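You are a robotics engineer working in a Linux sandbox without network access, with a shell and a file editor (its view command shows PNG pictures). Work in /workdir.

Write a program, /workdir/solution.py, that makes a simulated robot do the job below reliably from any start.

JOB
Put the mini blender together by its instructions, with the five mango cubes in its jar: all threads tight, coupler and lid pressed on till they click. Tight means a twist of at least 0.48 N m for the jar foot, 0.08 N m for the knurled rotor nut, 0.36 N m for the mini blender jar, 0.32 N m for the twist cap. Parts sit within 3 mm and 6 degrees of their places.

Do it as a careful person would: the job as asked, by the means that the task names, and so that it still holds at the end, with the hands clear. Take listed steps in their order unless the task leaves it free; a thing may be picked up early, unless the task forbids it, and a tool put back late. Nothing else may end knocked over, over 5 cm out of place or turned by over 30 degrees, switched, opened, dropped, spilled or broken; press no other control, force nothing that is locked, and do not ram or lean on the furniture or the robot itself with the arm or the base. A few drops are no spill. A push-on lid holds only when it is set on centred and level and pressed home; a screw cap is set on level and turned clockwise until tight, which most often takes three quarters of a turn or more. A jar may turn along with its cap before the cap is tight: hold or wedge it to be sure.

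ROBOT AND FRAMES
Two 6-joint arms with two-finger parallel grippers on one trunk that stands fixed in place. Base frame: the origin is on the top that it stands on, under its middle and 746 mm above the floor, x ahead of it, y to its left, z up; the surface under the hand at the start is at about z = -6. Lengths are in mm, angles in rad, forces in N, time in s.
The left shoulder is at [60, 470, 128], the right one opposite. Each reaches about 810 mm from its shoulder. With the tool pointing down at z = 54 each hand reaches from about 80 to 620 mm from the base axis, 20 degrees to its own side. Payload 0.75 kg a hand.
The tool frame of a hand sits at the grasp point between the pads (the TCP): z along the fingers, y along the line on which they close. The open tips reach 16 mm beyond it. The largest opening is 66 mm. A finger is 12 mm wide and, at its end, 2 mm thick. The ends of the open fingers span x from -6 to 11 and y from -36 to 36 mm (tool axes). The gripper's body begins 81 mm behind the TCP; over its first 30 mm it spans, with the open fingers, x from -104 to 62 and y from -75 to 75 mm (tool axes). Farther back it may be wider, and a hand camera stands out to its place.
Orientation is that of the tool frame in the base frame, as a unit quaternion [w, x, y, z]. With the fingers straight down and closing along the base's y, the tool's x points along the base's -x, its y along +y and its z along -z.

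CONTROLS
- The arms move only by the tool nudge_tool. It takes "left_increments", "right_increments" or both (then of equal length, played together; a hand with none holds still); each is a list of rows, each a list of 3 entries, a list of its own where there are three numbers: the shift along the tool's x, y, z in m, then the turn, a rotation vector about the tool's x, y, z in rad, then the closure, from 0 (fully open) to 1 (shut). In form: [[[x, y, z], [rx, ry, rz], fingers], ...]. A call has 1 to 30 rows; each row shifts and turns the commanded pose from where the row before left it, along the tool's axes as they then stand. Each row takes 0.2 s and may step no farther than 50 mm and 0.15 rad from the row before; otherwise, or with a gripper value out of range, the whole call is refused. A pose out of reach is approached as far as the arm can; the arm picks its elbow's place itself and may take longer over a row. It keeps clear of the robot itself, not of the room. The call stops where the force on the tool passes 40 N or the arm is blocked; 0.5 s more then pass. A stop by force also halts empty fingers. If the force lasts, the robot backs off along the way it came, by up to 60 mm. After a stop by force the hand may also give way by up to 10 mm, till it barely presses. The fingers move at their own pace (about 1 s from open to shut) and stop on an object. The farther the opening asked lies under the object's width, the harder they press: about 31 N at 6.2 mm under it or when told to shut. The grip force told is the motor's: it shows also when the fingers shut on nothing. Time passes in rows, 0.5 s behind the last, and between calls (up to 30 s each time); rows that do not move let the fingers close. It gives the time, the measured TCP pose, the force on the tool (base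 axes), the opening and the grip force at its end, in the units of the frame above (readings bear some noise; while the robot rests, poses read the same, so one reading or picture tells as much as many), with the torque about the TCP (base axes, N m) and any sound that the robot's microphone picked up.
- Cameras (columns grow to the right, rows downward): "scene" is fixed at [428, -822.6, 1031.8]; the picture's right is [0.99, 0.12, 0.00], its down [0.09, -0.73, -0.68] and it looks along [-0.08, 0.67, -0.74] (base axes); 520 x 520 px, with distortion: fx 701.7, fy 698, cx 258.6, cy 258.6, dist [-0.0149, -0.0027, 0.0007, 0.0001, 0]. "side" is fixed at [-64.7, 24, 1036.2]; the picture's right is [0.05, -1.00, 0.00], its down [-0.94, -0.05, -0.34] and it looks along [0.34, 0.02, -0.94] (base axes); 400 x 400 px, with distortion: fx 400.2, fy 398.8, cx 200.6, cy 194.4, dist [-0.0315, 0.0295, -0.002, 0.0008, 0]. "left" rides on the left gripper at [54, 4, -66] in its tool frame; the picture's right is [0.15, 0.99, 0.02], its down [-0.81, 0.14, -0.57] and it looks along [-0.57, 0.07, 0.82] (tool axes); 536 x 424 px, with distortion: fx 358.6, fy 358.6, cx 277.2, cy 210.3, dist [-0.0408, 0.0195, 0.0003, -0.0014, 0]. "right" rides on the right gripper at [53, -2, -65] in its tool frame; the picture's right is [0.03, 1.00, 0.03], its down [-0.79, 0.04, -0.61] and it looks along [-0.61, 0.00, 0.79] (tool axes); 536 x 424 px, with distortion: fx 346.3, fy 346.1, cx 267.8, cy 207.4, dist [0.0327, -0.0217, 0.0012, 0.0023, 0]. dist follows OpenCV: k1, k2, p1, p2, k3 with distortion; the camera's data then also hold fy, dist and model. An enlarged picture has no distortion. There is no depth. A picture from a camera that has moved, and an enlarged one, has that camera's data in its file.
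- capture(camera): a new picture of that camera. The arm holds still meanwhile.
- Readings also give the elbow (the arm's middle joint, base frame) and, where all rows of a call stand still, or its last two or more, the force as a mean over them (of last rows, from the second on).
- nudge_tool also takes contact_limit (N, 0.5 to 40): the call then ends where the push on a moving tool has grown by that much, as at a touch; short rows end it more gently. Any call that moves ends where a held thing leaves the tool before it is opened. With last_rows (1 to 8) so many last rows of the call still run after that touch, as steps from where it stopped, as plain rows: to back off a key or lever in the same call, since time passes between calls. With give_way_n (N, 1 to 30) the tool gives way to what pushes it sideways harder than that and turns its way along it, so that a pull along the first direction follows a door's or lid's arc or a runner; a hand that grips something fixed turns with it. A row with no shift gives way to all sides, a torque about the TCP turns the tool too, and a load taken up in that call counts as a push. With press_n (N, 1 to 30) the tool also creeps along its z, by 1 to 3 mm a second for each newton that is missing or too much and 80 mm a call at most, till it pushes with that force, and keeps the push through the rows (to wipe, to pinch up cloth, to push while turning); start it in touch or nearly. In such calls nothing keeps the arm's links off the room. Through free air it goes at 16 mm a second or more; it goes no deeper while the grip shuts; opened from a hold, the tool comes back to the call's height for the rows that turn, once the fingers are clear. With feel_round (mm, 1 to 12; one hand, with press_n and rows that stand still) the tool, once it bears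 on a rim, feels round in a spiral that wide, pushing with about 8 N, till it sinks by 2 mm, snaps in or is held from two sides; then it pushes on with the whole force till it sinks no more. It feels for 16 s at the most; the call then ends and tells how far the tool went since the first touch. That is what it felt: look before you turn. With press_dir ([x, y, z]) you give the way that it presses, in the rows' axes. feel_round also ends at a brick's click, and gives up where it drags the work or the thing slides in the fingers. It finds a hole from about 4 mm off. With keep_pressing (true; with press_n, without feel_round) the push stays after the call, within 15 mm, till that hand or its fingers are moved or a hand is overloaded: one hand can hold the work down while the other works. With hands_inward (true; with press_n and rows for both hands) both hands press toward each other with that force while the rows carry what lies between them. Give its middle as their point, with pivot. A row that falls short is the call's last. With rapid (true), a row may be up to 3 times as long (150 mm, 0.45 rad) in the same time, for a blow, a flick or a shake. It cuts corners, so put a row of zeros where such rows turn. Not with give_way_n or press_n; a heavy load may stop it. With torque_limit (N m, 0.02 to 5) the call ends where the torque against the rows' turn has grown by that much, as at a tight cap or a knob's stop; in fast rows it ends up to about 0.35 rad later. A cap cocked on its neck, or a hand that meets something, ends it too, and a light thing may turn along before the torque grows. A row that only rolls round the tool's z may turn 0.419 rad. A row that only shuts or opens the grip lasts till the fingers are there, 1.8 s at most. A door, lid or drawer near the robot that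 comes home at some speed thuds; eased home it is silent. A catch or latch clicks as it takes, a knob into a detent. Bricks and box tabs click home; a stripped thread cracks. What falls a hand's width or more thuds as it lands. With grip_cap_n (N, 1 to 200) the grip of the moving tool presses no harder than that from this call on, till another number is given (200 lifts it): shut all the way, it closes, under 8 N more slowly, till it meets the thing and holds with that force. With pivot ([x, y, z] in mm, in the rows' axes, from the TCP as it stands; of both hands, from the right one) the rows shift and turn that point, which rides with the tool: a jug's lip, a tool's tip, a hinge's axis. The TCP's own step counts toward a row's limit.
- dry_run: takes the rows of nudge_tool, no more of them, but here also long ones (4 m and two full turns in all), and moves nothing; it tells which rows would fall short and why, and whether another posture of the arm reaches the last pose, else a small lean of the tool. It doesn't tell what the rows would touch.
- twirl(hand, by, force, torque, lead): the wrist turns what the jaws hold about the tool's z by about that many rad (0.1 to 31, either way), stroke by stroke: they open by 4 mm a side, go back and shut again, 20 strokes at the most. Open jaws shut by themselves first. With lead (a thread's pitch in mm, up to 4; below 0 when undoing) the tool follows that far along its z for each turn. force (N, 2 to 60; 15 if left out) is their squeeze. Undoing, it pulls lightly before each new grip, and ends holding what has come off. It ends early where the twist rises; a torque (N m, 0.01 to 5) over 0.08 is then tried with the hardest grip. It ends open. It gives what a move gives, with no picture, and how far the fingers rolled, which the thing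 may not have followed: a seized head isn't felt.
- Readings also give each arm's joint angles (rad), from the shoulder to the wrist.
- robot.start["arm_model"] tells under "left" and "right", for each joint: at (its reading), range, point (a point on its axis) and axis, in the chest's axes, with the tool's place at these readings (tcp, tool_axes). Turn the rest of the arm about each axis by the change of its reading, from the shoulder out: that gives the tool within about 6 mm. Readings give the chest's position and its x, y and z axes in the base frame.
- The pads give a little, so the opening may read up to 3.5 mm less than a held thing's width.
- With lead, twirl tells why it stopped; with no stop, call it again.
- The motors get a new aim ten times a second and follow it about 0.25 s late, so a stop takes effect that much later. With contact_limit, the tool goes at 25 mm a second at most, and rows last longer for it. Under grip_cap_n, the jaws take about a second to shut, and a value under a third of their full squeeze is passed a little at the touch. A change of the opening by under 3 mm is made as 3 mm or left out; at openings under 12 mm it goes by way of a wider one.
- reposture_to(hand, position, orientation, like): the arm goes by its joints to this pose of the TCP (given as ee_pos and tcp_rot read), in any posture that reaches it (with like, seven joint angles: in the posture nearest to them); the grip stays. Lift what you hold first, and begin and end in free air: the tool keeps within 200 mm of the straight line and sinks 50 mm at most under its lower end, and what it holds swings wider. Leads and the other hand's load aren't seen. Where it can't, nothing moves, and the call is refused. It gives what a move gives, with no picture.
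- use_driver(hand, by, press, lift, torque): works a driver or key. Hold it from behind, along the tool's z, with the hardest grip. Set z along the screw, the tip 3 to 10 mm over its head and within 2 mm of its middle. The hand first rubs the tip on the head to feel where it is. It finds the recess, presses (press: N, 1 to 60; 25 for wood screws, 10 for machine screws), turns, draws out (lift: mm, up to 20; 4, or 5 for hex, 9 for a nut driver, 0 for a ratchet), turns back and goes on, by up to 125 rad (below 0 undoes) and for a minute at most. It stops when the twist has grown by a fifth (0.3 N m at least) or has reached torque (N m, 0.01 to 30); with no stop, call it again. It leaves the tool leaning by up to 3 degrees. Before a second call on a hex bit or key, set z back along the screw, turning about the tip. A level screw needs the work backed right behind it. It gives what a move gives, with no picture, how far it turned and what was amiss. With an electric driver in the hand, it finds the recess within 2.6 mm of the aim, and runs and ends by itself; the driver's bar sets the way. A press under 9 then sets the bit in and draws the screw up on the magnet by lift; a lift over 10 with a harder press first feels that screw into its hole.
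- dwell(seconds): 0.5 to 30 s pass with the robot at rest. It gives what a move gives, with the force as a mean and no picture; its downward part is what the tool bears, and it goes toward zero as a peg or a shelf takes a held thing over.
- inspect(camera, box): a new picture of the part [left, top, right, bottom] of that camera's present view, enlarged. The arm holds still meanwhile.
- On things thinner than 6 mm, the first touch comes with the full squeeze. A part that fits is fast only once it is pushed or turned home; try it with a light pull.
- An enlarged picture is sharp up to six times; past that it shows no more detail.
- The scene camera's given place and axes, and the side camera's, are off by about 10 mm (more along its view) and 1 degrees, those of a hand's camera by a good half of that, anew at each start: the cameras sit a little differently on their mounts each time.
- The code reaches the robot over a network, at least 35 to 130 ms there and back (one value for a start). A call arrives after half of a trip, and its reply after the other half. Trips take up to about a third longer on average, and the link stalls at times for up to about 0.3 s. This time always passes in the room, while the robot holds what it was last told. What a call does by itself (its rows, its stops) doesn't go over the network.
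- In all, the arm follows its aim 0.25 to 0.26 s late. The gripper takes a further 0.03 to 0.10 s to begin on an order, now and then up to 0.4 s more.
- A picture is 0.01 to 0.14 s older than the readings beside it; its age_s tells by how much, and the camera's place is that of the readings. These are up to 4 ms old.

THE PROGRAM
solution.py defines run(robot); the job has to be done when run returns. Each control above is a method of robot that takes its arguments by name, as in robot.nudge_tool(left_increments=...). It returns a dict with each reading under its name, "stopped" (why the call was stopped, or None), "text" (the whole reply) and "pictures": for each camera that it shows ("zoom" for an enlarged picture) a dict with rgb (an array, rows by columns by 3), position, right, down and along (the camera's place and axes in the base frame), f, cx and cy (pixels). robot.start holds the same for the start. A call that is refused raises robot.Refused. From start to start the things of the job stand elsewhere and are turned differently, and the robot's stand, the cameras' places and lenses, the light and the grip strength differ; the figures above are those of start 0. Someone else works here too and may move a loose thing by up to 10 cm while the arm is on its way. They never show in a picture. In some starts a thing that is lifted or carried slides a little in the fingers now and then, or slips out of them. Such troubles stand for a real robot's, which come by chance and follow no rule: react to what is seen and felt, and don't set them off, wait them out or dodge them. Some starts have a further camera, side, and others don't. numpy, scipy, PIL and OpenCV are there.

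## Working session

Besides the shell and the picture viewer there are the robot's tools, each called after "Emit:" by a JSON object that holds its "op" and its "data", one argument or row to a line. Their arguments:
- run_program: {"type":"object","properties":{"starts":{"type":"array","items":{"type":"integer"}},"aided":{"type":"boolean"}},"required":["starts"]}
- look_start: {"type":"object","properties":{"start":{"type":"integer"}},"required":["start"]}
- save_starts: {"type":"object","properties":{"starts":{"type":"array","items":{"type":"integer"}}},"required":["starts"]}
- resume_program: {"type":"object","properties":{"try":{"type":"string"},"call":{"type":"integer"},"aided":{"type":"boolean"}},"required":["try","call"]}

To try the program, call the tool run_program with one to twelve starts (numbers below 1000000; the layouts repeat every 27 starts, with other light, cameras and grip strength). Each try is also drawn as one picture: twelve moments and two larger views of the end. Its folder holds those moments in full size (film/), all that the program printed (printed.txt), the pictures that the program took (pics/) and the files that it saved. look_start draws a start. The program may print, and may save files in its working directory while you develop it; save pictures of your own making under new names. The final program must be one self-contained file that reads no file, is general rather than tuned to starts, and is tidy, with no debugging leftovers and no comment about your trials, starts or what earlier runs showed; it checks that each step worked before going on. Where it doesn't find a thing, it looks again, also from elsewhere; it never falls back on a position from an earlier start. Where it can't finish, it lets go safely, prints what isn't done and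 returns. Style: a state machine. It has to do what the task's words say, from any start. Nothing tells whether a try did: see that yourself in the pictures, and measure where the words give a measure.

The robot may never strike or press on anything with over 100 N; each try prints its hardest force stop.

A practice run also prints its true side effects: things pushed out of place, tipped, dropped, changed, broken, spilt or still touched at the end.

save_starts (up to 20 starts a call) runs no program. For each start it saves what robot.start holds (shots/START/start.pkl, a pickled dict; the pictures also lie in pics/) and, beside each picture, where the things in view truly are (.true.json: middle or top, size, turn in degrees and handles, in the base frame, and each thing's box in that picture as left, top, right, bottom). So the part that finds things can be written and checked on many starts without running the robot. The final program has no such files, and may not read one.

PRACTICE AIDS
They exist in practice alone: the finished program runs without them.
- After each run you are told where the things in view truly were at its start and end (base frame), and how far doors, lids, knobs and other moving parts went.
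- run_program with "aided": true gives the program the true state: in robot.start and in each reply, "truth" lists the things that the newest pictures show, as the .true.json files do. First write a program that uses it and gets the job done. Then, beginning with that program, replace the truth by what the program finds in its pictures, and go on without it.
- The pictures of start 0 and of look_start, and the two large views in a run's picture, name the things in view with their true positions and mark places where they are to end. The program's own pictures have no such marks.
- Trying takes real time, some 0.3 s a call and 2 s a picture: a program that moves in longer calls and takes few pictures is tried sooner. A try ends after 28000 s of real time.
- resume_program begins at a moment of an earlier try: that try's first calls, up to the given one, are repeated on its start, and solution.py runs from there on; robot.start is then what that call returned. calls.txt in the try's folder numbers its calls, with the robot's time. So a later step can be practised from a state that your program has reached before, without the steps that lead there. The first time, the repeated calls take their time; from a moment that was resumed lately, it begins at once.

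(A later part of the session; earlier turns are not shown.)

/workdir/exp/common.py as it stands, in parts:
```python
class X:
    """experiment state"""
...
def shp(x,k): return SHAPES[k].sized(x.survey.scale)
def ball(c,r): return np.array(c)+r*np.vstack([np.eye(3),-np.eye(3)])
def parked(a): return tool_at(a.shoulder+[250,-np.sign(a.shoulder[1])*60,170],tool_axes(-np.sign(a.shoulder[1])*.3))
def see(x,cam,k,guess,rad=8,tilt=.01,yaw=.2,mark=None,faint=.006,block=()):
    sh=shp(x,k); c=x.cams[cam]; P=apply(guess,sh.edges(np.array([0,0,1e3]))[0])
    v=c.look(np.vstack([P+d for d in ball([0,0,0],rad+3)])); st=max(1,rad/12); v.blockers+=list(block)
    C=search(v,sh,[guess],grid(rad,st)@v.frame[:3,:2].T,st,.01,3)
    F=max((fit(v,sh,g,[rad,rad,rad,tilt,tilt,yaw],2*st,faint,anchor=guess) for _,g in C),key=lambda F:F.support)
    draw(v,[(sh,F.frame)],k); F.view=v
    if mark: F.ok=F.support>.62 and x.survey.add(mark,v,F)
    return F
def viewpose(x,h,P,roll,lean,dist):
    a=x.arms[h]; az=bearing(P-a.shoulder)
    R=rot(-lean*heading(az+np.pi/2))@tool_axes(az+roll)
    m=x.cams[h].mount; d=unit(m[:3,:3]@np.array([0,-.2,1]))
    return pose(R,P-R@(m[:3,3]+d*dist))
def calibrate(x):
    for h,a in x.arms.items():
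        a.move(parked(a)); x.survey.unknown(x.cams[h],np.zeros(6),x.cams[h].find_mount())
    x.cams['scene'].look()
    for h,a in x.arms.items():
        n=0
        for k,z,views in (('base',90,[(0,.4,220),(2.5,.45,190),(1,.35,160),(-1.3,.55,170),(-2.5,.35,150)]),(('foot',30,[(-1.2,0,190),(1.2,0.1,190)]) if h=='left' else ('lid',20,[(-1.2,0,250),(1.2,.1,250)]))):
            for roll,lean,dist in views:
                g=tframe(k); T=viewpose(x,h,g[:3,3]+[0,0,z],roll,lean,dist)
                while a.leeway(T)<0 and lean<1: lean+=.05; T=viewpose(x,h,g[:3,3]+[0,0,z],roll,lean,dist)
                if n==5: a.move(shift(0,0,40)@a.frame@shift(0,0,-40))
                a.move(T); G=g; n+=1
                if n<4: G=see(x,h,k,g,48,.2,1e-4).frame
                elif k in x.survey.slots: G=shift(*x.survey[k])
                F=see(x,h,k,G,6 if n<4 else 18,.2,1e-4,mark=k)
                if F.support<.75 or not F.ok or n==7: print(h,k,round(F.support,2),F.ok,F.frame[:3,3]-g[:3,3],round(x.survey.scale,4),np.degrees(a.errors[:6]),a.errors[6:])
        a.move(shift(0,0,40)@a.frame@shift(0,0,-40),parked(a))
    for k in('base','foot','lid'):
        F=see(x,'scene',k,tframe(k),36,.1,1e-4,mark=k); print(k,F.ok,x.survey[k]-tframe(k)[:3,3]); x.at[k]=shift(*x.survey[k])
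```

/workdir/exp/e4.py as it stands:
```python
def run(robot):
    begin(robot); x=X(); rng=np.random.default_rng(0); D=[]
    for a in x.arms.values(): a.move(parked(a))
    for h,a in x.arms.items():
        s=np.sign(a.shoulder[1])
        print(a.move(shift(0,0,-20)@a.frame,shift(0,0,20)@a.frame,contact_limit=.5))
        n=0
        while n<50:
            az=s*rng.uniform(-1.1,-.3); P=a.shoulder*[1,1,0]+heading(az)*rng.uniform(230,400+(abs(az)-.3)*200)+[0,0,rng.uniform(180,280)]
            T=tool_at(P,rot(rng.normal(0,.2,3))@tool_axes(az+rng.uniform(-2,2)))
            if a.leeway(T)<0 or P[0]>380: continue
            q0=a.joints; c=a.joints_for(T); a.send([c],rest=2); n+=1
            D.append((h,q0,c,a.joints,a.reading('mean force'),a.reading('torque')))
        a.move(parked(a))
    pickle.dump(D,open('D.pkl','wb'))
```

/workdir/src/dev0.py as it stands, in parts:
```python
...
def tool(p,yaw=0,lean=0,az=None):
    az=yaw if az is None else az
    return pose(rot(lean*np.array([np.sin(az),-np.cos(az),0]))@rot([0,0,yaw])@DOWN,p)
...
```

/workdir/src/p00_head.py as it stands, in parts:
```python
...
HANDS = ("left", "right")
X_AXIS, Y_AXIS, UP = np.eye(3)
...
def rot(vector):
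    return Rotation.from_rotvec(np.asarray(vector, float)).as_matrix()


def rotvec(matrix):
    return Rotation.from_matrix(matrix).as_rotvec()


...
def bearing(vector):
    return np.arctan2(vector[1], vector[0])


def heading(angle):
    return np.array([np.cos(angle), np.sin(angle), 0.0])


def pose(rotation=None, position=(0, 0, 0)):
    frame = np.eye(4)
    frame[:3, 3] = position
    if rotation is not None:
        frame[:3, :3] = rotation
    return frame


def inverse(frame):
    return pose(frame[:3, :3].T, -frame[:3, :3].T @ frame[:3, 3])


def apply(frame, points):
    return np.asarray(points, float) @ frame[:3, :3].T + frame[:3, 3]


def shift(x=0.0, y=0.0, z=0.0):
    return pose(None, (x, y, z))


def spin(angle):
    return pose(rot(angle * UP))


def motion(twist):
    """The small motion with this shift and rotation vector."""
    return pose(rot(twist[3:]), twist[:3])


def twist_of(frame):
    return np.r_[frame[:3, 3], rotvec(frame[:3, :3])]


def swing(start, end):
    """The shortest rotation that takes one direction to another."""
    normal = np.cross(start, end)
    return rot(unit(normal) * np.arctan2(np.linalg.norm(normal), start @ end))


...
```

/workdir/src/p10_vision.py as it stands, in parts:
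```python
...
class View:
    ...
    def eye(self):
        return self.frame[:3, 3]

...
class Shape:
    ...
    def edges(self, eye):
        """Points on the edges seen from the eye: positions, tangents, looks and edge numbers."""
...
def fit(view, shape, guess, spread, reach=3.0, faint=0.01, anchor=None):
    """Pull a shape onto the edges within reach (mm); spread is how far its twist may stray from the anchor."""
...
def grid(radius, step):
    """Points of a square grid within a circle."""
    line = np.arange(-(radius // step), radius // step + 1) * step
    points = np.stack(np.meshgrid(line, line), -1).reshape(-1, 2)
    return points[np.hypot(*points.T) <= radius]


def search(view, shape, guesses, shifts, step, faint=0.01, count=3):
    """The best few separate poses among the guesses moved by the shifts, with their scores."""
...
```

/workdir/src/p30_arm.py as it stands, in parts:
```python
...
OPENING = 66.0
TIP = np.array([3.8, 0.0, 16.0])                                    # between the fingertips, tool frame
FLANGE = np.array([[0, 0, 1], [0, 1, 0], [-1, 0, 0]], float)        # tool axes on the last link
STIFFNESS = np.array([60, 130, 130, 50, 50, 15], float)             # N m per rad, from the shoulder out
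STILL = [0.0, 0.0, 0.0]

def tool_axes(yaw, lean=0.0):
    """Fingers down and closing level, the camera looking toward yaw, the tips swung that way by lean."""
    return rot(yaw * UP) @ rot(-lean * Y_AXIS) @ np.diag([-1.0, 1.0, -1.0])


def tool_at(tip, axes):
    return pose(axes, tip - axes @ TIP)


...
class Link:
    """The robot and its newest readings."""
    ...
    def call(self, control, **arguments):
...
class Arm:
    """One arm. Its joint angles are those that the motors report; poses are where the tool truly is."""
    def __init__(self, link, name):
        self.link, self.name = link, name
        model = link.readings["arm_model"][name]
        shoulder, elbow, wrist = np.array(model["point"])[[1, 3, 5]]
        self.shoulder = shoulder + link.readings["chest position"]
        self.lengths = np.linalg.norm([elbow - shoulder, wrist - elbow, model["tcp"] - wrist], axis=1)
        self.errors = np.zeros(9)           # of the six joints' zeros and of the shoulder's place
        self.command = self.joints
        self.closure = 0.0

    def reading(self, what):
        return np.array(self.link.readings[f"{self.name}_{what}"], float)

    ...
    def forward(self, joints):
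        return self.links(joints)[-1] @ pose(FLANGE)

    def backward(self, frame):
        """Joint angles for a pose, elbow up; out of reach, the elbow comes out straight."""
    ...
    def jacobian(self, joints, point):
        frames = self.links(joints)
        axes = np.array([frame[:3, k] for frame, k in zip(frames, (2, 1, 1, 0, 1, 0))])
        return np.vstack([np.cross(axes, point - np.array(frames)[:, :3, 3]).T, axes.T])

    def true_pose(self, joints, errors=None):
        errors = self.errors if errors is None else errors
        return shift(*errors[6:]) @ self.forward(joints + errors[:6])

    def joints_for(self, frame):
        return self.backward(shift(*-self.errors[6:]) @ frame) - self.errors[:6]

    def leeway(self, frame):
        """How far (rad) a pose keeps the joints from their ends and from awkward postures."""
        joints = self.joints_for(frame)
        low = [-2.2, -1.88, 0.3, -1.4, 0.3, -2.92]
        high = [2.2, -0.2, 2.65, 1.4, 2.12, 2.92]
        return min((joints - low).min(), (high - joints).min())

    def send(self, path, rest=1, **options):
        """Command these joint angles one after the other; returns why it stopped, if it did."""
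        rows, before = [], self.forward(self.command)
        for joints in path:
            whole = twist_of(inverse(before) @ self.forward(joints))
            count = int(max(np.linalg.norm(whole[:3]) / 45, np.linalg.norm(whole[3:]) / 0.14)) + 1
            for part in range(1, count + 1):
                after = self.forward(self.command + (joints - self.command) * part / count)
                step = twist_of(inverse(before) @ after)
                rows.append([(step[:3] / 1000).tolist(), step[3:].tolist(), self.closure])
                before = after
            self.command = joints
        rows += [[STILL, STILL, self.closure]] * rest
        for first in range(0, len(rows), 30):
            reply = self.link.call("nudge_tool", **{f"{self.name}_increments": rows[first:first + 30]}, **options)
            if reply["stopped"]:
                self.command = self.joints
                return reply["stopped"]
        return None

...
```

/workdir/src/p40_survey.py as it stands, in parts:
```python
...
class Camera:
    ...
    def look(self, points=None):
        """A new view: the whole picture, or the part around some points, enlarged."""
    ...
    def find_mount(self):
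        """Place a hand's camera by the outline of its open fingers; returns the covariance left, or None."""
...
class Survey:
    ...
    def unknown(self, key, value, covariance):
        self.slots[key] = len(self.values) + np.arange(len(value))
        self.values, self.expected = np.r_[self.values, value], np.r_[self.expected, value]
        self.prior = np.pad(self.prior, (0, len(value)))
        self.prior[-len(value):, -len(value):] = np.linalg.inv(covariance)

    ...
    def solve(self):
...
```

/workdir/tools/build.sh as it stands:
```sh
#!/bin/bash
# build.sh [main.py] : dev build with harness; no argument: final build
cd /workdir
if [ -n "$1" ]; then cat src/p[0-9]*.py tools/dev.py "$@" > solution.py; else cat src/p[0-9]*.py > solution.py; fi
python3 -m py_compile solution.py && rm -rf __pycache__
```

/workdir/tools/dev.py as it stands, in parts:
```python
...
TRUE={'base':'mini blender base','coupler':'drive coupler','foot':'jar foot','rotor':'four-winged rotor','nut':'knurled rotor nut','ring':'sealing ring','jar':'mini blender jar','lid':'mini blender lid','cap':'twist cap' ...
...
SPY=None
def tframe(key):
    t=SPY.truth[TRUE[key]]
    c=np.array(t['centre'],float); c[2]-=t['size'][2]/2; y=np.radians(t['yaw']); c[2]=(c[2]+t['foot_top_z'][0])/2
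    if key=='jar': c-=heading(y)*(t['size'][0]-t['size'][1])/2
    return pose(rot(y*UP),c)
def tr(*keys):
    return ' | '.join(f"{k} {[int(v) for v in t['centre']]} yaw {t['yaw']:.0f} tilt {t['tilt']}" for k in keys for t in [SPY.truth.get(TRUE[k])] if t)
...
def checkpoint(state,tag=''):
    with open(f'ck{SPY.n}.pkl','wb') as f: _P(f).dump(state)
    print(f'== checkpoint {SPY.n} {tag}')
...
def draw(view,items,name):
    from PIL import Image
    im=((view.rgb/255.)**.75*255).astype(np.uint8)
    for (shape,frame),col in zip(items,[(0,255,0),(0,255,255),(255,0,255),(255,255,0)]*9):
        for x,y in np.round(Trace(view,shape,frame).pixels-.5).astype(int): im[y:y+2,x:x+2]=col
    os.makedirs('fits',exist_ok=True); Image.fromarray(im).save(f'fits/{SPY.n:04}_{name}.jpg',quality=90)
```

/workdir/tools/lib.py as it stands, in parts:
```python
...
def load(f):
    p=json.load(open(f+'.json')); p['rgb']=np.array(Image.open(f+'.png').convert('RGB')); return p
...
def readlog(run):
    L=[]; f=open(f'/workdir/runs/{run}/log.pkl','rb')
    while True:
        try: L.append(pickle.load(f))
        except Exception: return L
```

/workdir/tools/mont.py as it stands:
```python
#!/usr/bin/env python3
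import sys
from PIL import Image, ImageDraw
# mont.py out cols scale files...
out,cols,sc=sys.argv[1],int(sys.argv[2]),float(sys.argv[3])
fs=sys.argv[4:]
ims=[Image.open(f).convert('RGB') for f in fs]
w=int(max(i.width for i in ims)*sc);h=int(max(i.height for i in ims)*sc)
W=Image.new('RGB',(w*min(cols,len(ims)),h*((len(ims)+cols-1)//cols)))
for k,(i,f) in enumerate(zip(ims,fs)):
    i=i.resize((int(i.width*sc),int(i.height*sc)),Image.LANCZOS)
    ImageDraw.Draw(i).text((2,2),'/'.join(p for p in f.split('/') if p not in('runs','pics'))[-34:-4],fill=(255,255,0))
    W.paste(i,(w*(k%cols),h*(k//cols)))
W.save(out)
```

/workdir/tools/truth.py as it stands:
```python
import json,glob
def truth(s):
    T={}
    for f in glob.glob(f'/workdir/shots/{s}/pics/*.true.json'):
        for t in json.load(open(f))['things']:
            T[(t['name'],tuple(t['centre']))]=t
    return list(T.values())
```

Emit:
{"op": "run_program", "data": {
  "starts": [7,3],
  "aided": true
}}

```text
start 7: the program crashed; ended at 34 s after 13 calls; force stops 0; side effects: none; picture: runs/011_start7/film.png
truly, at the start (base frame, mm): mini blender base middle [294.0, -11.0, 39.0], turned 177.0 degrees; four-winged rotor middle [276.0, 337.0, 2.0], turned 75.0 degrees; sealing ring middle [427.0, 283.0, 20.0], turned 52.0 degrees; mango cube middle [159.0, -295.0, 12.0], turned 159.0 degrees; mango cube middle [176.0, -244.0, 12.0], turned -73.0 degrees; mango cube middle [216.0, -302.0, 12.0], turned 142.0 degrees; mango cube middle [225.0, -244.0, 12.0], turned -2.0 degrees; mango cube middle [54.0, -276.0, 1.0], turned -156.0 degrees; drive coupler middle [250.0, 180.0, 2.0], turned -131.0 degrees; jar foot middle [408.0, 184.0, 19.0], turned -74.0 degrees; knurled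 rotor nut middle [263.0, 254.0, 2.0], turned -76.0 degrees; mini blender jar middle [354.0, -190.0, 60.0], turned 122.0 degrees; mini blender lid middle [209.0, -168.0, 10.0], turned 120.0 degrees; twist cap middle [342.0, -320.0, 8.0], turned 164.0 degrees; blender jar tray middle [263.0, -228.0, -3.0], turned -95.0 degrees; small fruit board middle [211.0, -283.0, -2.0], turned 85.0 degrees
truly, at the end (base frame, mm): mini blender base middle [294.0, -11.0, 39.0], turned 177.0 degrees; four-winged rotor middle [276.0, 337.0, 2.0], turned 75.0 degrees; sealing ring middle [427.0, 283.0, 20.0], turned 52.0 degrees; mango cube middle [159.0, -295.0, 12.0], turned 159.0 degrees; mango cube middle [176.0, -244.0, 12.0], turned -73.0 degrees; mango cube middle [216.0, -302.0, 12.0], turned 142.0 degrees; mango cube middle [225.0, -244.0, 12.0], turned -2.0 degrees; mango cube middle [54.0, -276.0, 1.0], turned -156.0 degrees; drive coupler middle [250.0, 180.0, 2.0], turned -131.0 degrees; jar foot middle [408.0, 184.0, 19.0], turned -74.0 degrees; knurled rotor nut middle [263.0, 254.0, 2.0], turned -76.0 degrees; mini blender jar middle [354.0, -190.0, 60.0], turned 122.0 degrees; mini blender lid middle [209.0, -168.0, 10.0], turned 120.0 degrees; twist cap middle [342.0, -320.0, 8.0], turned 164.0 degrees; blender parts tray middle [341.0, 243.0, 4.0], turned -103.0 degrees; small fruit board middle [211.0, -283.0, -2.0], turned 85.0 degrees
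   [3] nudge_tool: stopped in row 1 (left hand): the force on the tool changed by as much as was asked; the commanded pose now lies on the row's line, as far along as the tool got 
stopped in row 1 (left hand): the force on the tool changed by as much as was asked; the commanded pose now lies on the row's line, as far along as the tool got
Traceback (most recent call last):
  File "solution.py", line 793, in run
    q0=a.joints; c=a.joints_for(T); a.send([c],rest=2); n+=1
                                    ~~~~~~^^^^^^^^^^^^
  File "solution.py", line 533, in send
    reply = self.link.call("nudge_tool", **{f"{self.name}_increments": rows[first:first + 30]}, **options)
  File "solution.py", line 438, in call
    raise Trouble(f"{control} was refused: {refusal}") from None
<run_path>.Trouble: nudge_tool was refused: row 9 steps farther than a row can; nothing moved

start 3: the program crashed; ended at 37 s after 13 calls; force stops 0; side effects: none; picture: runs/011_start3/film.png
truly, at the start (base frame, mm): mini blender base middle [307.0, -11.0, 47.0], turned -145.0 degrees; four-winged rotor middle [330.0, 305.0, 10.0], turned -21.0 degrees; sealing ring middle [460.0, 300.0, 28.0], turned -99.0 degrees; mango cube middle [208.0, -372.0, 20.0], turned 134.0 degrees; mango cube middle [213.0, -319.0, 20.0], turned -100.0 degrees; mango cube middle [250.0, -325.0, 20.0], turned 141.0 degrees; mango cube middle [346.0, 231.0, 13.0], turned 60.0 degrees; mango cube middle [133.0, -294.0, 9.0], turned -112.0 degrees; drive coupler middle [278.0, 179.0, 10.0], turned -81.0 degrees; jar foot middle [444.0, 185.0, 28.0], turned -114.0 degrees; knurled rotor nut middle [268.0, -369.0, 18.0], turned 135.0 degrees; mini blender jar middle [414.0, -250.0, 68.0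], turned -54.0 degrees; mini blender lid middle [253.0, -227.0, 18.0], turned 175.0 degrees; twist cap middle [410.0, -371.0, 16.0], turned 161.0 degrees; blender jar tray middle [318.0, -279.0, 5.0], turned -95.0 degrees; small fruit board middle [259.0, -349.0, 6.0], turned 84.0 degrees
truly, at the end (base frame, mm): mini blender base middle [307.0, -11.0, 47.0], turned -145.0 degrees; four-winged rotor middle [330.0, 305.0, 10.0], turned -21.0 degrees; sealing ring middle [460.0, 300.0, 28.0], turned -99.0 degrees; mango cube middle [208.0, -372.0, 20.0], turned 134.0 degrees; mango cube middle [213.0, -319.0, 20.0], turned -100.0 degrees; mango cube middle [250.0, -325.0, 20.0], turned 141.0 degrees; mango cube middle [346.0, 231.0, 13.0], turned 60.0 degrees; mango cube middle [133.0, -294.0, 9.0], turned -112.0 degrees; drive coupler middle [278.0, 179.0, 10.0], turned -81.0 degrees; jar foot middle [444.0, 185.0, 28.0], turned -114.0 degrees; knurled rotor nut middle [268.0, -369.0, 18.0], turned 135.0 degrees; mini blender jar middle [414.0, -250.0, 68.0], turned -54.0 degrees; mini blender lid middle [253.0, -227.0, 18.0], turned 175.0 degrees; twist cap middle [410.0, -371.0, 16.0], turned 161.0 degrees; blender parts tray middle [381.0, 252.0, 12.0], turned -95.0 degrees; small fruit board middle [259.0, -349.0, 6.0], turned 84.0 degrees
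   [3] nudge_tool: stopped in row 1 (left hand): the force on the tool changed by as much as was asked; the commanded pose now lies on the row's line, as far along as the tool got 
stopped in row 1 (left hand): the force on the tool changed by as much as was asked; the commanded pose now lies on the row's line, as far along as the tool got
Traceback (most recent call last):
  File "solution.py", line 793, in run
    q0=a.joints; c=a.joints_for(T); a.send([c],rest=2); n+=1
                                    ~~~~~~^^^^^^^^^^^^
  File "solution.py", line 533, in send
    reply = self.link.call("nudge_tool", **{f"{self.name}_increments": rows[first:first + 30]}, **options)
  File "solution.py", line 438, in call
    raise Trouble(f"{control} was refused: {refusal}") from None
<run_path>.Trouble: nudge_tool was refused: row 9 steps farther than a row can; nothing moved
```

```bash
cd /workdir && python3 - <<'E'
exec(open('/workdir/tools/lib.py').read())
for run in ('011_start7','011_start3'):
  D=pickle.load(open(f'runs/{run}/D.pkl','rb'))
  for h in HANDS:
    q0,c,q,F,M=[np.array([d[k] for d in D if d[0]==h]) for k in range(1,6)]
    print(run,h)
    lev=[0*q[:,0],.306*np.cos(q[:,1])+.2*np.cos(q[:,1]+q[:,2]),np.cos(q[:,1]+q[:,2])-.9,0*q[:,0],np.cos(q[:,1]+q[:,2]+q[:,4]),0*q[:,0]]
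    for j in range(6):
        ok=np.abs(q-q0)[:,j]>.03; s=np.sign(q-q0)[:,j]; A=np.c_[s*0+1,s,lev[j],s*lev[j]][ok]; y=1000*(c-q)[ok,j]
        p=np.linalg.lstsq(A,y,rcond=None)[0]; print(j,p,'res',(y-A@p).std().round(2),ok.sum())
E
```

```text
Traceback (most recent call last):
  File "<stdin>", line 3, in <module>
FileNotFoundError: [Errno 2] No such file or directory: 'runs/011_start7/D.pkl'
```

```bash
cd /workdir && python3 - <<'E'
s=open('src/p30_arm.py').read()
old=s[s.index("            whole = twist_of("):s.index("            for part in range(1, count + 1):")]
new='''            rates = [self.jacobian(end, self.forward(end)[:3, 3]) @ (joints - self.command)
                     for end in np.linspace(self.command, joints, 4)]
            count = int((np.linalg.norm(np.reshape(rates, (-1, 2, 3)), axis=2) / [44, 0.135]).max()) + 1
'''
s=s.replace(old,new)
open('src/p30_arm.py','w').write(s)
E
sed -i '/contact_limit/d' exp/e4.py; tools/build.sh exp/common.py exp/e4.py
cat > /tmp/f.py <<'E'
exec(open('/workdir/tools/lib.py').read())
for run in ('012_start7','012_start3'):
  D=pickle.load(open(f'runs/{run}/D.pkl','rb'))
  class R: start=pickle.load(open(f'shots/{run[-1]}/start.pkl','rb'))
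  for h in HANDS:
    a=Arm(Link(R),h); T0=a.read_pose
    q0,c0,q,F,M=[np.array([d[k] for d in D if d[0]==h]) for k in range(1,6)]
    lev=[0*q[:,0],.306*np.cos(q[:,1])+.2*np.cos(q[:,1]+q[:,2]),np.cos(q[:,1]+q[:,2])-.9,0*q[:,0],np.cos(q[:,1]+q[:,2]+q[:,4]),0*q[:,0]]
    def f(e,pr=0):
      E=T0@motion(e)@inverse(T0); c=np.array([a.backward(E@a.forward(k)) for k in c0]); out=[]
      for j in range(6):
        ok=np.abs(q-q0)[:,j]>.03; s=np.sign(q-q0)[:,j]; A=np.c_[s*0+1,s,lev[j],s*lev[j]][ok]; y=1000*(c-q)[ok,j]
        p=np.linalg.lstsq(A,y,rcond=None)[0]; out+=list(y-A@p)+[p[0]*(j in(0,3,5))*3]
        if pr: print(j,p,'res',(y-A@p).std().round(2),ok.sum())
      return out
    e=least_squares(f,np.zeros(6),x_scale=[1,1,1,.01,.01,.01]).x; print(run,h,e*[1,1,1,1e3,1e3,1e3]); f(e,1)
E
```

```text
(no output)
```

Emit:
{"op": "run_program", "data": {
  "starts": [7,3],
  "aided": true
}}

```text
start 7: the program ran to its end; ended at 332 s after 104 calls; force stops 0; side effects: none; picture: runs/012_start7/film.png
truly, at the start (base frame, mm): mini blender base middle [294.0, -11.0, 39.0], turned 177.0 degrees; four-winged rotor middle [276.0, 337.0, 2.0], turned 75.0 degrees; sealing ring middle [427.0, 283.0, 20.0], turned 52.0 degrees; mango cube middle [159.0, -295.0, 12.0], turned 159.0 degrees; mango cube middle [176.0, -244.0, 12.0], turned -73.0 degrees; mango cube middle [216.0, -302.0, 12.0], turned 142.0 degrees; mango cube middle [225.0, -244.0, 12.0], turned -2.0 degrees; mango cube middle [54.0, -276.0, 1.0], turned -156.0 degrees; drive coupler middle [250.0, 180.0, 2.0], turned -131.0 degrees; jar foot middle [408.0, 184.0, 19.0], turned -74.0 degrees; knurled rotor nut middle [263.0, 254.0, 2.0], turned -76.0 degrees; mini blender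 jar middle [354.0, -190.0, 60.0], turned 122.0 degrees; mini blender lid middle [209.0, -168.0, 10.0], turned 120.0 degrees; twist cap middle [342.0, -320.0, 8.0], turned 164.0 degrees; blender jar tray middle [263.0, -228.0, -3.0], turned -95.0 degrees; small fruit board middle [211.0, -283.0, -2.0], turned 85.0 degrees
truly, at the end (base frame, mm): mini blender base middle [294.0, -11.0, 39.0], turned 177.0 degrees; four-winged rotor middle [276.0, 337.0, 2.0], turned 75.0 degrees; sealing ring middle [427.0, 283.0, 20.0], turned 52.0 degrees; mango cube middle [159.0, -295.0, 12.0], turned 159.0 degrees; mango cube middle [176.0, -244.0, 12.0], turned -73.0 degrees; mango cube middle [216.0, -302.0, 12.0], turned 142.0 degrees; mango cube middle [225.0, -244.0, 12.0], turned -2.0 degrees; mango cube middle [54.0, -276.0, 1.0], turned -156.0 degrees; drive coupler middle [250.0, 180.0, 2.0], turned -131.0 degrees; jar foot middle [408.0, 184.0, 19.0], turned -74.0 degrees; knurled rotor nut middle [263.0, 254.0, 2.0], turned -76.0 degrees; mini blender jar middle [354.0, -190.0, 60.0], turned 122.0 degrees; mini blender lid middle [209.0, -168.0, 10.0], turned 120.0 degrees; twist cap middle [342.0, -320.0, 8.0], turned 164.0 degrees; small fruit board middle [211.0, -283.0, -2.0], turned 85.0 degrees; blender parts tray middle [341.0, 243.0, 4.0], turned -103.0 degrees

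start 3: the program ran to its end; ended at 339 s after 104 calls; force stops 0; side effects: none; picture: runs/012_start3/film.png
truly, at the start (base frame, mm): mini blender base middle [307.0, -11.0, 47.0], turned -145.0 degrees; four-winged rotor middle [330.0, 305.0, 10.0], turned -21.0 degrees; sealing ring middle [460.0, 300.0, 28.0], turned -99.0 degrees; mango cube middle [208.0, -372.0, 20.0], turned 134.0 degrees; mango cube middle [213.0, -319.0, 20.0], turned -100.0 degrees; mango cube middle [250.0, -325.0, 20.0], turned 141.0 degrees; mango cube middle [346.0, 231.0, 13.0], turned 60.0 degrees; mango cube middle [133.0, -294.0, 9.0], turned -112.0 degrees; drive coupler middle [278.0, 179.0, 10.0], turned -81.0 degrees; jar foot middle [444.0, 185.0, 28.0], turned -114.0 degrees; knurled rotor nut middle [268.0, -369.0, 18.0], turned 135.0 degrees; mini blender jar middle [414.0, -250.0, 68.0], turned -54.0 degrees; mini blender lid middle [253.0, -227.0, 18.0], turned 175.0 degrees; twist cap middle [410.0, -371.0, 16.0], turned 161.0 degrees; blender jar tray middle [318.0, -279.0, 5.0], turned -95.0 degrees; small fruit board middle [259.0, -349.0, 6.0], turned 84.0 degrees
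truly, at the end (base frame, mm): mini blender base middle [307.0, -11.0, 47.0], turned -145.0 degrees; four-winged rotor middle [330.0, 305.0, 10.0], turned -21.0 degrees; sealing ring middle [460.0, 300.0, 28.0], turned -99.0 degrees; mango cube middle [208.0, -372.0, 20.0], turned 134.0 degrees; mango cube middle [213.0, -319.0, 20.0], turned -100.0 degrees; mango cube middle [250.0, -325.0, 20.0], turned 141.0 degrees; mango cube middle [346.0, 231.0, 13.0], turned 60.0 degrees; mango cube middle [133.0, -294.0, 9.0], turned -112.0 degrees; drive coupler middle [278.0, 179.0, 10.0], turned -81.0 degrees; jar foot middle [444.0, 185.0, 28.0], turned -114.0 degrees; knurled rotor nut middle [268.0, -369.0, 18.0], turned 135.0 degrees; mini blender jar middle [414.0, -250.0, 68.0], turned -54.0 degrees; mini blender lid middle [253.0, -227.0, 18.0], turned 175.0 degrees; twist cap middle [410.0, -371.0, 16.0], turned 161.0 degrees; small fruit board middle [259.0, -349.0, 6.0], turned 84.0 degrees; blender jar tray middle [318.0, -279.0, 5.0], turned -95.0 degrees
```

```bash
cd /workdir && python3 /tmp/f.py
```

```text
012_start7 left [ 1.07  0.69 -4.51 -1.06 -8.92 -1.73]
0 [0.   2.59 0.   0.  ] res 2.09 47
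1 [ -2.86   4.54 -35.06  14.11] res 2.92 43
2 [ -16.18   17.85  129.32 -116.79] res 4.98 47
3 [-0.61  2.98  0.    0.  ] res 2.38 49
4 [ 1.81  4.17  2.38 -5.06] res 3.96 44
5 [-0.51  3.63  0.    0.  ] res 3.08 49
012_start7 right [ -0.31  -0.01  -7.06  -7.   -16.48   1.  ]
0 [0.  2.2 0.  0. ] res 2.25 46
1 [ -2.72   0.51 -40.13  38.  ] res 2.44 45
2 [-20.59  -0.01 122.89  90.55] res 3.66 46
3 [0.29 3.58 0.   0.  ] res 2.21 46
4 [ 0.29  3.51 -1.16 -2.03] res 3.09 42
5 [1.06 3.16 0.   0.  ] res 2.47 50
012_start3 left [ 1.78  1.12 -9.2  17.32 -6.81 -1.99]
0 [-0.    2.36  0.    0.  ] res 3.3 48
1 [ -1.12   1.76 -41.36  32.74] res 3.27 45
2 [ -18.98   28.99  126.54 -246.51] res 3.73 47
3 [-0.61  3.27  0.    0.  ] res 2.77 49
4 [ 1.61  2.86 -9.66 -1.2 ] res 4.12 44
5 [0.49 3.14 0.   0.  ] res 3.85 49
012_start3 right [ -0.14  -0.28  -7.73 -13.49 -10.67   0.14]
0 [0.  2.3 0.  0. ] res 2.95 46
1 [ -2.41  -0.97 -36.58  41.51] res 2.81 45
2 [  -0.86   16.82  -97.68 -115.62] res 4.93 47
3 [-0.29  3.59  0.    0.  ] res 2.66 47
4 [  0.04   2.23 -11.19  -0.41] res 3.96 43
5 [-0.94  2.79  0.    0.  ] res 3.33 50
```

```bash
cd /workdir && python3 - <<'E'
s=open('src/p30_arm.py').read()
s=s.replace("""STIFFNESS = np.array([60, 130, 130, 50, 50, 15], float)             # N m per rad, from the shoulder out
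""","")
s=s.replace("""        self.command = self.joints
        self.closure = 0.0
""","""        self.aim = self.joints              # where the joints would come to rest in free air
        self.side = np.zeros(6)             # the way each joint was last driven
        self.closure = 0.0
""")
s=s[:s.index("    def send(self")]+'''    def command(self, joints, side):
        """The pose to command for the joints to get somewhere against gravity and friction."""
        load = 0.306 * np.cos(joints[1]) + 0.2 * np.cos(joints[1] + joints[2])
        sag = np.array([0, 0.002 + 0.038 * load, 0.009, 0, 0, 0])
        play = np.array([0.002, 0.001 + 0.03 * load, 0.0065, 0.0028, 0.0028, 0.0028])
        return self.forward(joints - sag + side * play)

    def send(self, path, rest=1, **options):
        """Drive to these joint angles one after the other; returns why it stopped, if it did."""
        rows, before = [], self.command(self.aim, self.side)
        for joints in path:
            way = joints - self.aim
            rates = [self.jacobian(at, self.forward(at)[:3, 3]) @ way for at in np.linspace(self.aim, joints, 3)]
            count = int((np.linalg.norm(np.reshape(rates, (-1, 2, 3)), axis=2) / [28, 0.1]).max()) + 1
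            self.side = np.where(np.abs(way) > 3e-4, np.sign(way), self.side)
            for at in np.linspace(self.aim, joints, count + 1)[1:]:
                after = self.command(at, self.side)
                step = twist_of(inverse(before) @ after)
                rows.append([(step[:3] / 1000).tolist(), step[3:].tolist(), self.closure])
                before = after
            self.aim = joints
        rows += [[STILL, STILL, self.closure]] * rest
        for first in range(0, len(rows), 30):
            reply = self.link.call("nudge_tool", **{f"{self.name}_increments": rows[first:first + 30]}, **options)
            if reply["stopped"]:
                self.aim = self.joints
                return reply["stopped"]
        return None

    def line(self, start, goal, step):
        """Joint angles along a straight way from some joint angles to a pose."""
        end, begin = self.joints_for(goal), self.true_pose(start)
        count = int(max(np.linalg.norm(goal[:3, 3] - begin[:3, 3]) / step, np.abs(end - start).max() / 0.09)) + 1
        shares = np.arange(1, count + 1) / count
        return [self.joints_for(pose(self.true_pose(start + share * (end - start))[:3, :3],
                                     begin[:3, 3] + share * (goal[:3, 3] - begin[:3, 3]))) for share in shares]

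    def move(self, *goals, step=26.0, **options):
        path = [self.aim]
        for goal in goals:
            path += self.line(path[-1], goal, step)
        return self.send(path[1:], **options)

    def miss(self, goal):
        """The shift of the fingertips and the turn that would take the tool to a pose."""
        frame = self.frame
        return np.r_[apply(goal, TIP) - apply(frame, TIP), rotvec(goal[:3, :3] @ frame[:3, :3].T)]

    def settle(self, goal, across=0.6, height=1.5, turn=0.015, tries=10):
        """In free air, correct the tool's pose till it is within these bounds, reversing few joints."""
        bounds = np.array([across, across, height, turn, turn, turn])
        for _ in range(tries):
            self.aim = self.joints
            miss = self.miss(goal) / bounds
            if max(np.hypot(*miss[:2]), abs(miss[2]), np.linalg.norm(miss[3:])) < 1:
                return True
            rates = self.jacobian(self.aim, apply(goal, TIP)) / bounds[:, None]
            way = np.linalg.solve(rates, miss)
            moving = np.ones(6, bool)
            for joint in np.argsort(np.abs(way)):
                fewer = moving & (np.arange(6) != joint)
                trial = np.linalg.lstsq(rates * fewer, miss, rcond=None)[0]
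                if way[joint] * self.side[joint] < 0 and np.linalg.norm(rates @ trial - miss) < 0.6:
                    moving, way = fewer, trial
            self.send([self.aim + 0.8 * way], rest=0)
        return False

    def grip(self, opening, force=200):
        self.closure = float(np.clip(1 - opening / OPENING, 0, 1))
        self.send([], rest=3, grip_cap_n=force)


'''
open('src/p30_arm.py','w').write(s)
s=open('exp/common.py').read()
s=s.replace("a.move(parked(a)); x.survey.unknown(x.cams[h],np.zeros(6),x.cams[h].find_mount())","""for k in (0,1,-1,2,-2):
            a.move(parked(a)@spin(k)); cov=x.cams[h].find_mount()
            if cov is not None: break
            print('no mount',h,k)
        x.survey.unknown(x.cams[h],np.zeros(6),cov)""")
open('exp/common.py','w').write(s)
E
cat > exp/e5.py <<'E'
def run(robot):
    begin(robot); x=X(); calibrate(x); checkpoint(x,'calibrated')
    a=x.arms['left']; B=x.survey['base']; rng=np.random.default_rng(1)
    for P0 in (B+[0,0,130],np.array([300,300,90])):
      for i in range(6):
        P=P0+rng.uniform(-15,15,3); T=tool_at(P,tool_axes(bearing(P-a.shoulder)+rng.uniform(-1,1)))
        a.move(shift(0,0,15)@T,T); m=a.miss(T); n=SPY.n; ok=a.settle(T,tries=14); m2=a.miss(T); n=SPY.n-n
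        a.move(shift(0,0,-10)@T,step=2.5)
        print(m[:3],ok,n,m2[:3],'down',a.miss(shift(0,0,-10)@T)[:3])
E
tools/build.sh exp/common.py exp/e5.py
```

```text
(no output)
```

Emit:
{"op": "run_program", "data": {
  "starts": [7],
  "aided": true
}}

```text
start 7: the program ran to its end; ended at 185 s after 107 calls; force stops 0; side effects: none; picture: runs/013_start7/film.png
truly, at the start (base frame, mm): mini blender base middle [294.0, -11.0, 39.0], turned 177.0 degrees; four-winged rotor middle [276.0, 337.0, 2.0], turned 75.0 degrees; sealing ring middle [427.0, 283.0, 20.0], turned 52.0 degrees; mango cube middle [159.0, -295.0, 12.0], turned 159.0 degrees; mango cube middle [176.0, -244.0, 12.0], turned -73.0 degrees; mango cube middle [216.0, -302.0, 12.0], turned 142.0 degrees; mango cube middle [225.0, -244.0, 12.0], turned -2.0 degrees; mango cube middle [54.0, -276.0, 1.0], turned -156.0 degrees; drive coupler middle [250.0, 180.0, 2.0], turned -131.0 degrees; jar foot middle [408.0, 184.0, 19.0], turned -74.0 degrees; knurled rotor nut middle [263.0, 254.0, 2.0], turned -76.0 degrees; mini blender jar middle [354.0, -190.0, 60.0], turned 122.0 degrees; mini blender lid middle [209.0, -168.0, 10.0], turned 120.0 degrees; twist cap middle [342.0, -320.0, 8.0], turned 164.0 degrees; blender jar tray middle [263.0, -228.0, -3.0], turned -95.0 degrees; small fruit board middle [211.0, -283.0, -2.0], turned 85.0 degrees
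truly, at the end (base frame, mm): mini blender base middle [362.0, 11.0, 39.0], turned 172.0 degrees; four-winged rotor middle [276.0, 337.0, 2.0], turned 75.0 degrees; sealing ring middle [427.0, 283.0, 20.0], turned 52.0 degrees; mango cube middle [159.0, -295.0, 12.0], turned 159.0 degrees; mango cube middle [176.0, -244.0, 12.0], turned -73.0 degrees; mango cube middle [216.0, -302.0, 12.0], turned 142.0 degrees; mango cube middle [225.0, -244.0, 12.0], turned -2.0 degrees; mango cube middle [54.0, -276.0, 1.0], turned -156.0 degrees; drive coupler middle [250.0, 180.0, 2.0], turned -131.0 degrees; jar foot middle [408.0, 184.0, 19.0], turned -74.0 degrees; knurled rotor nut middle [263.0, 254.0, 2.0], turned -76.0 degrees; mini blender jar middle [354.0, -190.0, 60.0], turned 122.0 degrees; mini blender lid middle [209.0, -168.0, 10.0], turned 120.0 degrees; twist cap middle [342.0, -320.0, 8.0], turned 164.0 degrees; blender parts tray middle [341.0, 243.0, 4.0], turned -103.0 degrees; small fruit board middle [211.0, -283.0, -2.0], turned 85.0 degrees
left foot 0.81 True [ 6.07 10.17  2.62] 1.0061 [-0.    0.03 -0.17  3.44 -0.04  0.4 ] [-0.02 -0.01 -0.  ]
right base 0.27 False [-20.06 -12.03   6.56] 1.0064 [-0.31 -0.1  -0.23  3.59 -3.18 -1.19] [ 0.5  -0.06  0.09]
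right base 0.3 False [-77.77  -8.67  -1.45] 1.0064 [-0.31 -0.1  -0.23  3.59 -3.18 -1.19] [ 0.5  -0.06  0.09]
right base 0.25 False [-62.88 -18.28  -2.16] 1.0064 [-0.31 -0.1  -0.23  3.59 -3.18 -1.19] [ 0.5  -0.06  0.09]
right lid 0.84 True [8.82 6.01 0.23] 1.0067 [-0.25 -0.24 -0.11  3.49 -3.12 -1.11] [0.51 0.16 0.03]
base True [-58.31 -14.62   1.4 ]
foot False [6.9  8.77 4.5 ]
lid False [10.97  6.43  1.14]
== checkpoint 48 calibrated
[ 0.6  -0.37 -0.94] True 4 [-0.24  0.02 -0.93] down [-0.32 -0.51 -1.29]
[-1.06 -0.05 -0.28] True 1 [0.46 0.23 0.3 ] down [0.63 0.22 0.74]
[1.39 0.28 0.16] True 13 [-0.04  0.37 -0.33] down [ 0.64 -0.81  0.96]
[ 1.79 -1.43  2.3 ] True 1 [ 0.03  0.52 -1.06] down [-1.41 -0.79 -0.74]
[-0.43 -0.91  1.34] True 2 [ 0.01  0.09 -0.44] down [ 1.33  2.8  -3.04]
[ 2.17  2.39 -2.64] True 3 [-0.34  0.39 -1.34] down [-1.68 -0.91 -1.6 ]
[-0.83 -0.76 -0.36] True 2 [ 0.52 -0.19  0.32] down [-1.4  -0.16 -0.73]
[-1.66 -0.68 -3.09] True 4 [-0.22  0.33 -0.21] down [-0.87  0.25 -0.77]
[-0.31 -0.21  0.46] True 0 [-0.31 -0.21  0.46] down [-0.17 -0.36  0.14]
[ 0.24  0.52 -0.47] True 0 [ 0.24  0.52 -0.47] down [ 0.04 -0.69 -1.04]
[ 0.45 -0.74  0.07] True 5 [-0.27 -0.14  0.65] down [-0.28  0.5  -1.43]
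[-0.59  0.1  -0.99] True 0 [-0.59  0.1  -0.99] down [-0.41  0.7  -0.67]
```

```bash
cd /workdir && python3 - <<'E'
exec(open('/workdir/tools/lib.py').read())
L=readlog('013_start7')
for n,name,k,r in L[24:42]:
    t=[t for t in r.get('truth') or [] if t['name']=='mini blender base']
    print(n,name,r.get('time_s'),r.get('right_ee_pos'),r.get('right_wrist_force'),t and t[0]['centre'])
E
python3 tools/mont.py /tmp/a.png 4 0.5 $(ls runs/013_start7/fits/* | sed -n 11,18p)
```

```text
25 nudge_tool 53.2 [243.9, -95.8, 176.0] [-3.3, -6.8, -1.7] [294.0, -11.0, 39.0]
26 inspect None None None [294.0, -11.0, 39.0]
27 inspect None None None [294.0, -11.0, 39.0]
28 nudge_tool 60.2 [309.3, -53.3, 173.0] [-3.5, -6.1, -3.0] [294.0, -11.0, 39.0]
29 inspect None None None [294.0, -11.0, 39.0]
30 inspect None None None [294.0, -11.0, 39.0]
31 nudge_tool 64.9 [293.6, -68.8, 137.0] [1.8, 1.6, 3.5] [362.0, 11.0, 39.0]
32 inspect None None None [362.0, 11.0, 39.0]
33 inspect None None None [362.0, 11.0, 39.0]
34 nudge_tool 71.6 [314.3, -26.2, 140.6] [-1.6, -4.7, 0.4] [362.0, 11.0, 39.0]
35 inspect None None None [362.0, 11.0, 39.0]
36 nudge_tool 75.1 [349.0, -1.5, 138.5] [-6.5, -11.2, -3.0] [362.0, 11.0, 39.0]
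37 inspect None None None [362.0, 11.0, 39.0]
38 nudge_tool 76.6 [341.8, -10.9, 210.3] [0.3, 0.7, -4.7] [362.0, 11.0, 39.0]
39 nudge_tool 82.6 [152.8, -169.9, 166.9] [3.1, 7.6, 0.3] [362.0, 11.0, 39.0]
40 inspect None None None [362.0, 11.0, 39.0]
41 nudge_tool 89.3 [235.2, -241.6, 162.9] [4.4, 6.7, 2.1] [362.0, 11.0, 39.0]
42 nudge_tool 90.5 [239.6, -247.4, 161.9] [4.7, 6.7, 2.6] [362.0, 11.0, 39.0]
```

View /tmp/a.png

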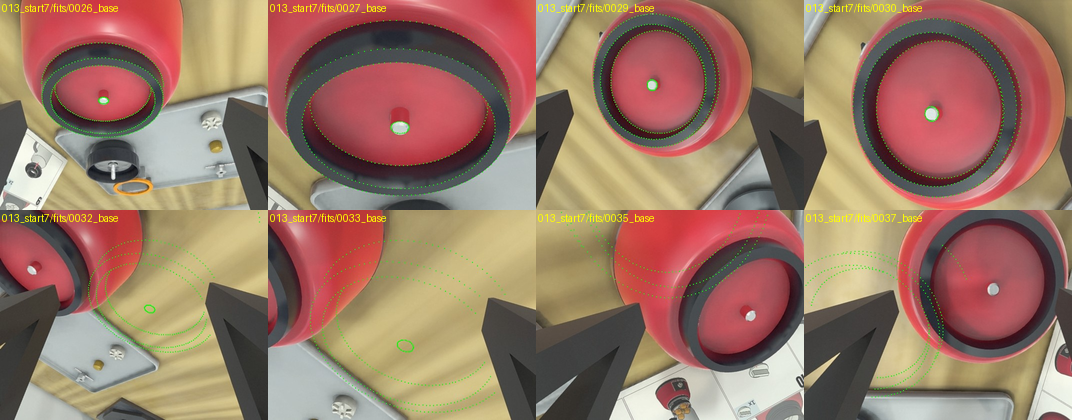

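```bash
cd /workdir
python3 - <<'E'
s=open('exp/common.py').read()
s=s[:s.index('def calibrate')]+'''def tguess(x,k): return shift(*x.gauge)@tframe(k)
def calibrate(x,hands=HANDS):
    x.gauge=np.zeros(3)
    for h,a in x.arms.items():
        for k in (0,1,-1,2,-2):
            a.move(parked(a)@spin(k)); cov=x.cams[h].find_mount()
            if cov is not None: break
            print('no mount',h,k)
        x.survey.unknown(x.cams[h],np.zeros(6),cov)
    x.cams['scene'].look()
    mark=lambda k:(k,*SPY.truth[TRUE[k]]['centre'])
    for h in hands:
        n=0; a=x.arms[h]
        for k,z,views in (('base',90,[(0,.4,220),(2.5,.45,190),(1,.35,160),(-1.3,.55,170),(-2.5,.35,150)]),(('foot',30,[(-1.2,0,190),(1.2,0.1,190)]) if h=='left' else ('lid',20,[(-1.2,0,250),(1.2,.1,250)]))):
            for roll,lean,dist in views:
                g=tguess(x,k); T=viewpose(x,h,g[:3,3]+[0,0,z],roll,lean,dist)
                while a.leeway(T)<0 and lean<1: lean+=.05; T=viewpose(x,h,g[:3,3]+[0,0,z],roll,lean,dist)
                if n==5: a.move(shift(0,0,40)@a.frame@shift(0,0,-40))
                a.move(T); G=tguess(x,k); n+=1
                if n<4: G=see(x,h,k,G,48,.2,1e-4).frame
                F=see(x,h,k,G,6 if n<4 else 18,.2,1e-4,mark=mark(k))
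                if F.ok: x.gauge=x.survey[mark(k)]-tframe(k)[:3,3]
                if F.support<.7 or not F.ok or n==7: print(h,k,round(F.support,2),F.ok,x.gauge,round(x.survey.scale,4),np.degrees(a.errors[:6]),a.errors[6:])
        a.move(shift(0,0,40)@a.frame@shift(0,0,-40),parked(a))
    for k in('base','foot','lid'):
        F=see(x,'scene',k,tframe(k),36,.1,1e-4,mark=mark(k)); x.at[k]=tguess(x,k)
def up(T,d): return shift(0,0,d)@T
def at_z(T,z): return up(T,z-apply(T,TIP)[2])
def travel(a,T,z=190):
    def high(T):
        T=at_z(T,max(z,apply(T,TIP)[2])); t=apply(T,TIP)
        for i in range(25):
            if a.joints_for(T)[2]>.4: break
            T=tool_at(t,rot(-.04*heading(bearing(t-a.shoulder)+np.pi/2))@T[:3,:3])
        return T
    a.move(high(a.true_pose(a.aim)),high(T),T)
def inhand(x,h,k,guess,spread=(2,1,3,.08,.15,.2),rad=4):
    a=x.arms[h]; sh=shp(x,k); g=a.frame@guess; P=apply(g,sh.edges(np.array([0,0,1e3]))[0])
    v=x.cams[h].look(np.vstack([P+d for d in ball([0,0,0],rad+3)])); g=v.tool@guess
    R=np.kron(np.eye(2),guess[:3,:3].T); cov=R@np.diag(np.square(spread))@R.T
    C=[(0,g)]+search(v,sh,[g],grid(rad,.7)@v.frame[:3,:2].T,.7,.01,3)
    F=max((fit(v,sh,c,cov,2,.006,anchor=g) for _,c in C),key=lambda F:F.support); draw(v,[(sh,F.frame)],'held_'+k)
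    H=inverse(v.tool)@F.frame; print('  held',k,'sup',round(F.support,2),'moved',H[:3,3]-guess[:3,3],np.degrees(rotvec(H[:3,:3]@guess[:3,:3].T)),'open',a.opening)
    return H
def pick(x,h,k,grasp,wide,force=200,hover=35,yaw=.2):
    """grasp(frame)->tool pose"""
    a=x.arms[h]; a.closure=0; travel(a,up(grasp(tguess(x,k)),hover))
    for i in range(2):
        F=see(x,h,k,tguess(x,k),8,yaw=yaw)
        if np.linalg.norm(a.miss(grasp(tguess(x,k)))[:2])<12: break
        travel(a,up(grasp(tguess(x,k)),hover))
    T=grasp(F.frame); print('pick',k,'sup',round(F.support,2),F.frame[:3,3]-tguess(x,k)[:3,3],'leeway',round(a.leeway(T),2))
    a.closure=1-wide/66; a.settle(up(T,hover-10),1,2); a.move(up(T,3),step=5); a.settle(T,.8,1,tries=5); print('  miss',a.miss(T)[:3]); H=inverse(a.frame)@F.frame
    a.grip(0,force); a.send([],rest=3); print('  gripped',a.opening,a.reading('grip_force'),a.miss(T)[:3]); H[1,3]=(inverse(T)@F.frame)[1,3]
    a.move(up(T,50),step=8); return inhand(x,h,k,H)
def snap(x,P,r=70,cam='scene',name='snap'):
    v=x.cams[cam].look(ball(P,r)); draw(v,[],name)
def state(x,h,H,seat,tag='',k=()):
    a=x.arms[h]; P=a.frame@H; C=a.true_pose(a.aim)@H
    print(f'[{SPY.n}]',tag,'part',P[:3,3]-seat[:3,3],'tilt',np.degrees(P[:2,2]).round(1),'lag',np.degrees(rotvec(C[:3,:3]@P[:3,:3].T)[2]).round(1),'F',a.reading('wrist_force'),'M',a.reading('torque'),'o',a.opening,tr(*k))
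'''
open('exp/common.py','w').write(s)
E
cat > exp/e6.py <<'E'
def run(robot):
    begin(robot); x=X(); calibrate(x); checkpoint(x,'calibrated')
    h='left'; a=x.arms[h]; s=x.survey.scale
    H=pick(x,h,'coupler',lambda P:tool_at(P[:3,3]+[0,0,3],tool_axes(bearing(P[:3,3]-a.shoulder))),40,yaw=.5)
    B=tguess(x,'base'); goal=lambda B:pose(swing((tool_axes(bearing(B[:3,3]-a.shoulder))@H[:3,:3])[:,2],UP)@tool_axes(bearing(B[:3,3]-a.shoulder))@H[:3,:3],B[:3,3]+[0,0,84.6*s])
    travel(a,up(goal(B),35)@inverse(H),150)
    H=inhand(x,h,'coupler',H); F=see(x,h,'base',B,6,yaw=1e-4); print('base',F.support,F.frame[:3,3]-B[:3,3]); B=F.frame; x.at['base']=B
    seat=goal(B); T=seat@inverse(H); a.move(up(T,12),step=6); print(a.settle(up(T,11))); x.H=H; x.seat=seat; checkpoint(x,'over pin')
    for d in (9,7,5,3,0,-3,-6,-9,-12,-15):
        a.move(up(T,d),step=2); state(x,h,H,seat,d,['coupler','base'])
    inhand(x,h,'coupler',H); a.move(up(T,2),step=3); a.grip(40); a.move(up(T,40)); see(x,h,'coupler',seat,5); snap(x,seat[:3,3],50); print(tr('coupler','base'))
    checkpoint(x,'coupler')
E
tools/build.sh exp/common.py exp/e6.py
```

```text
(no output)
```

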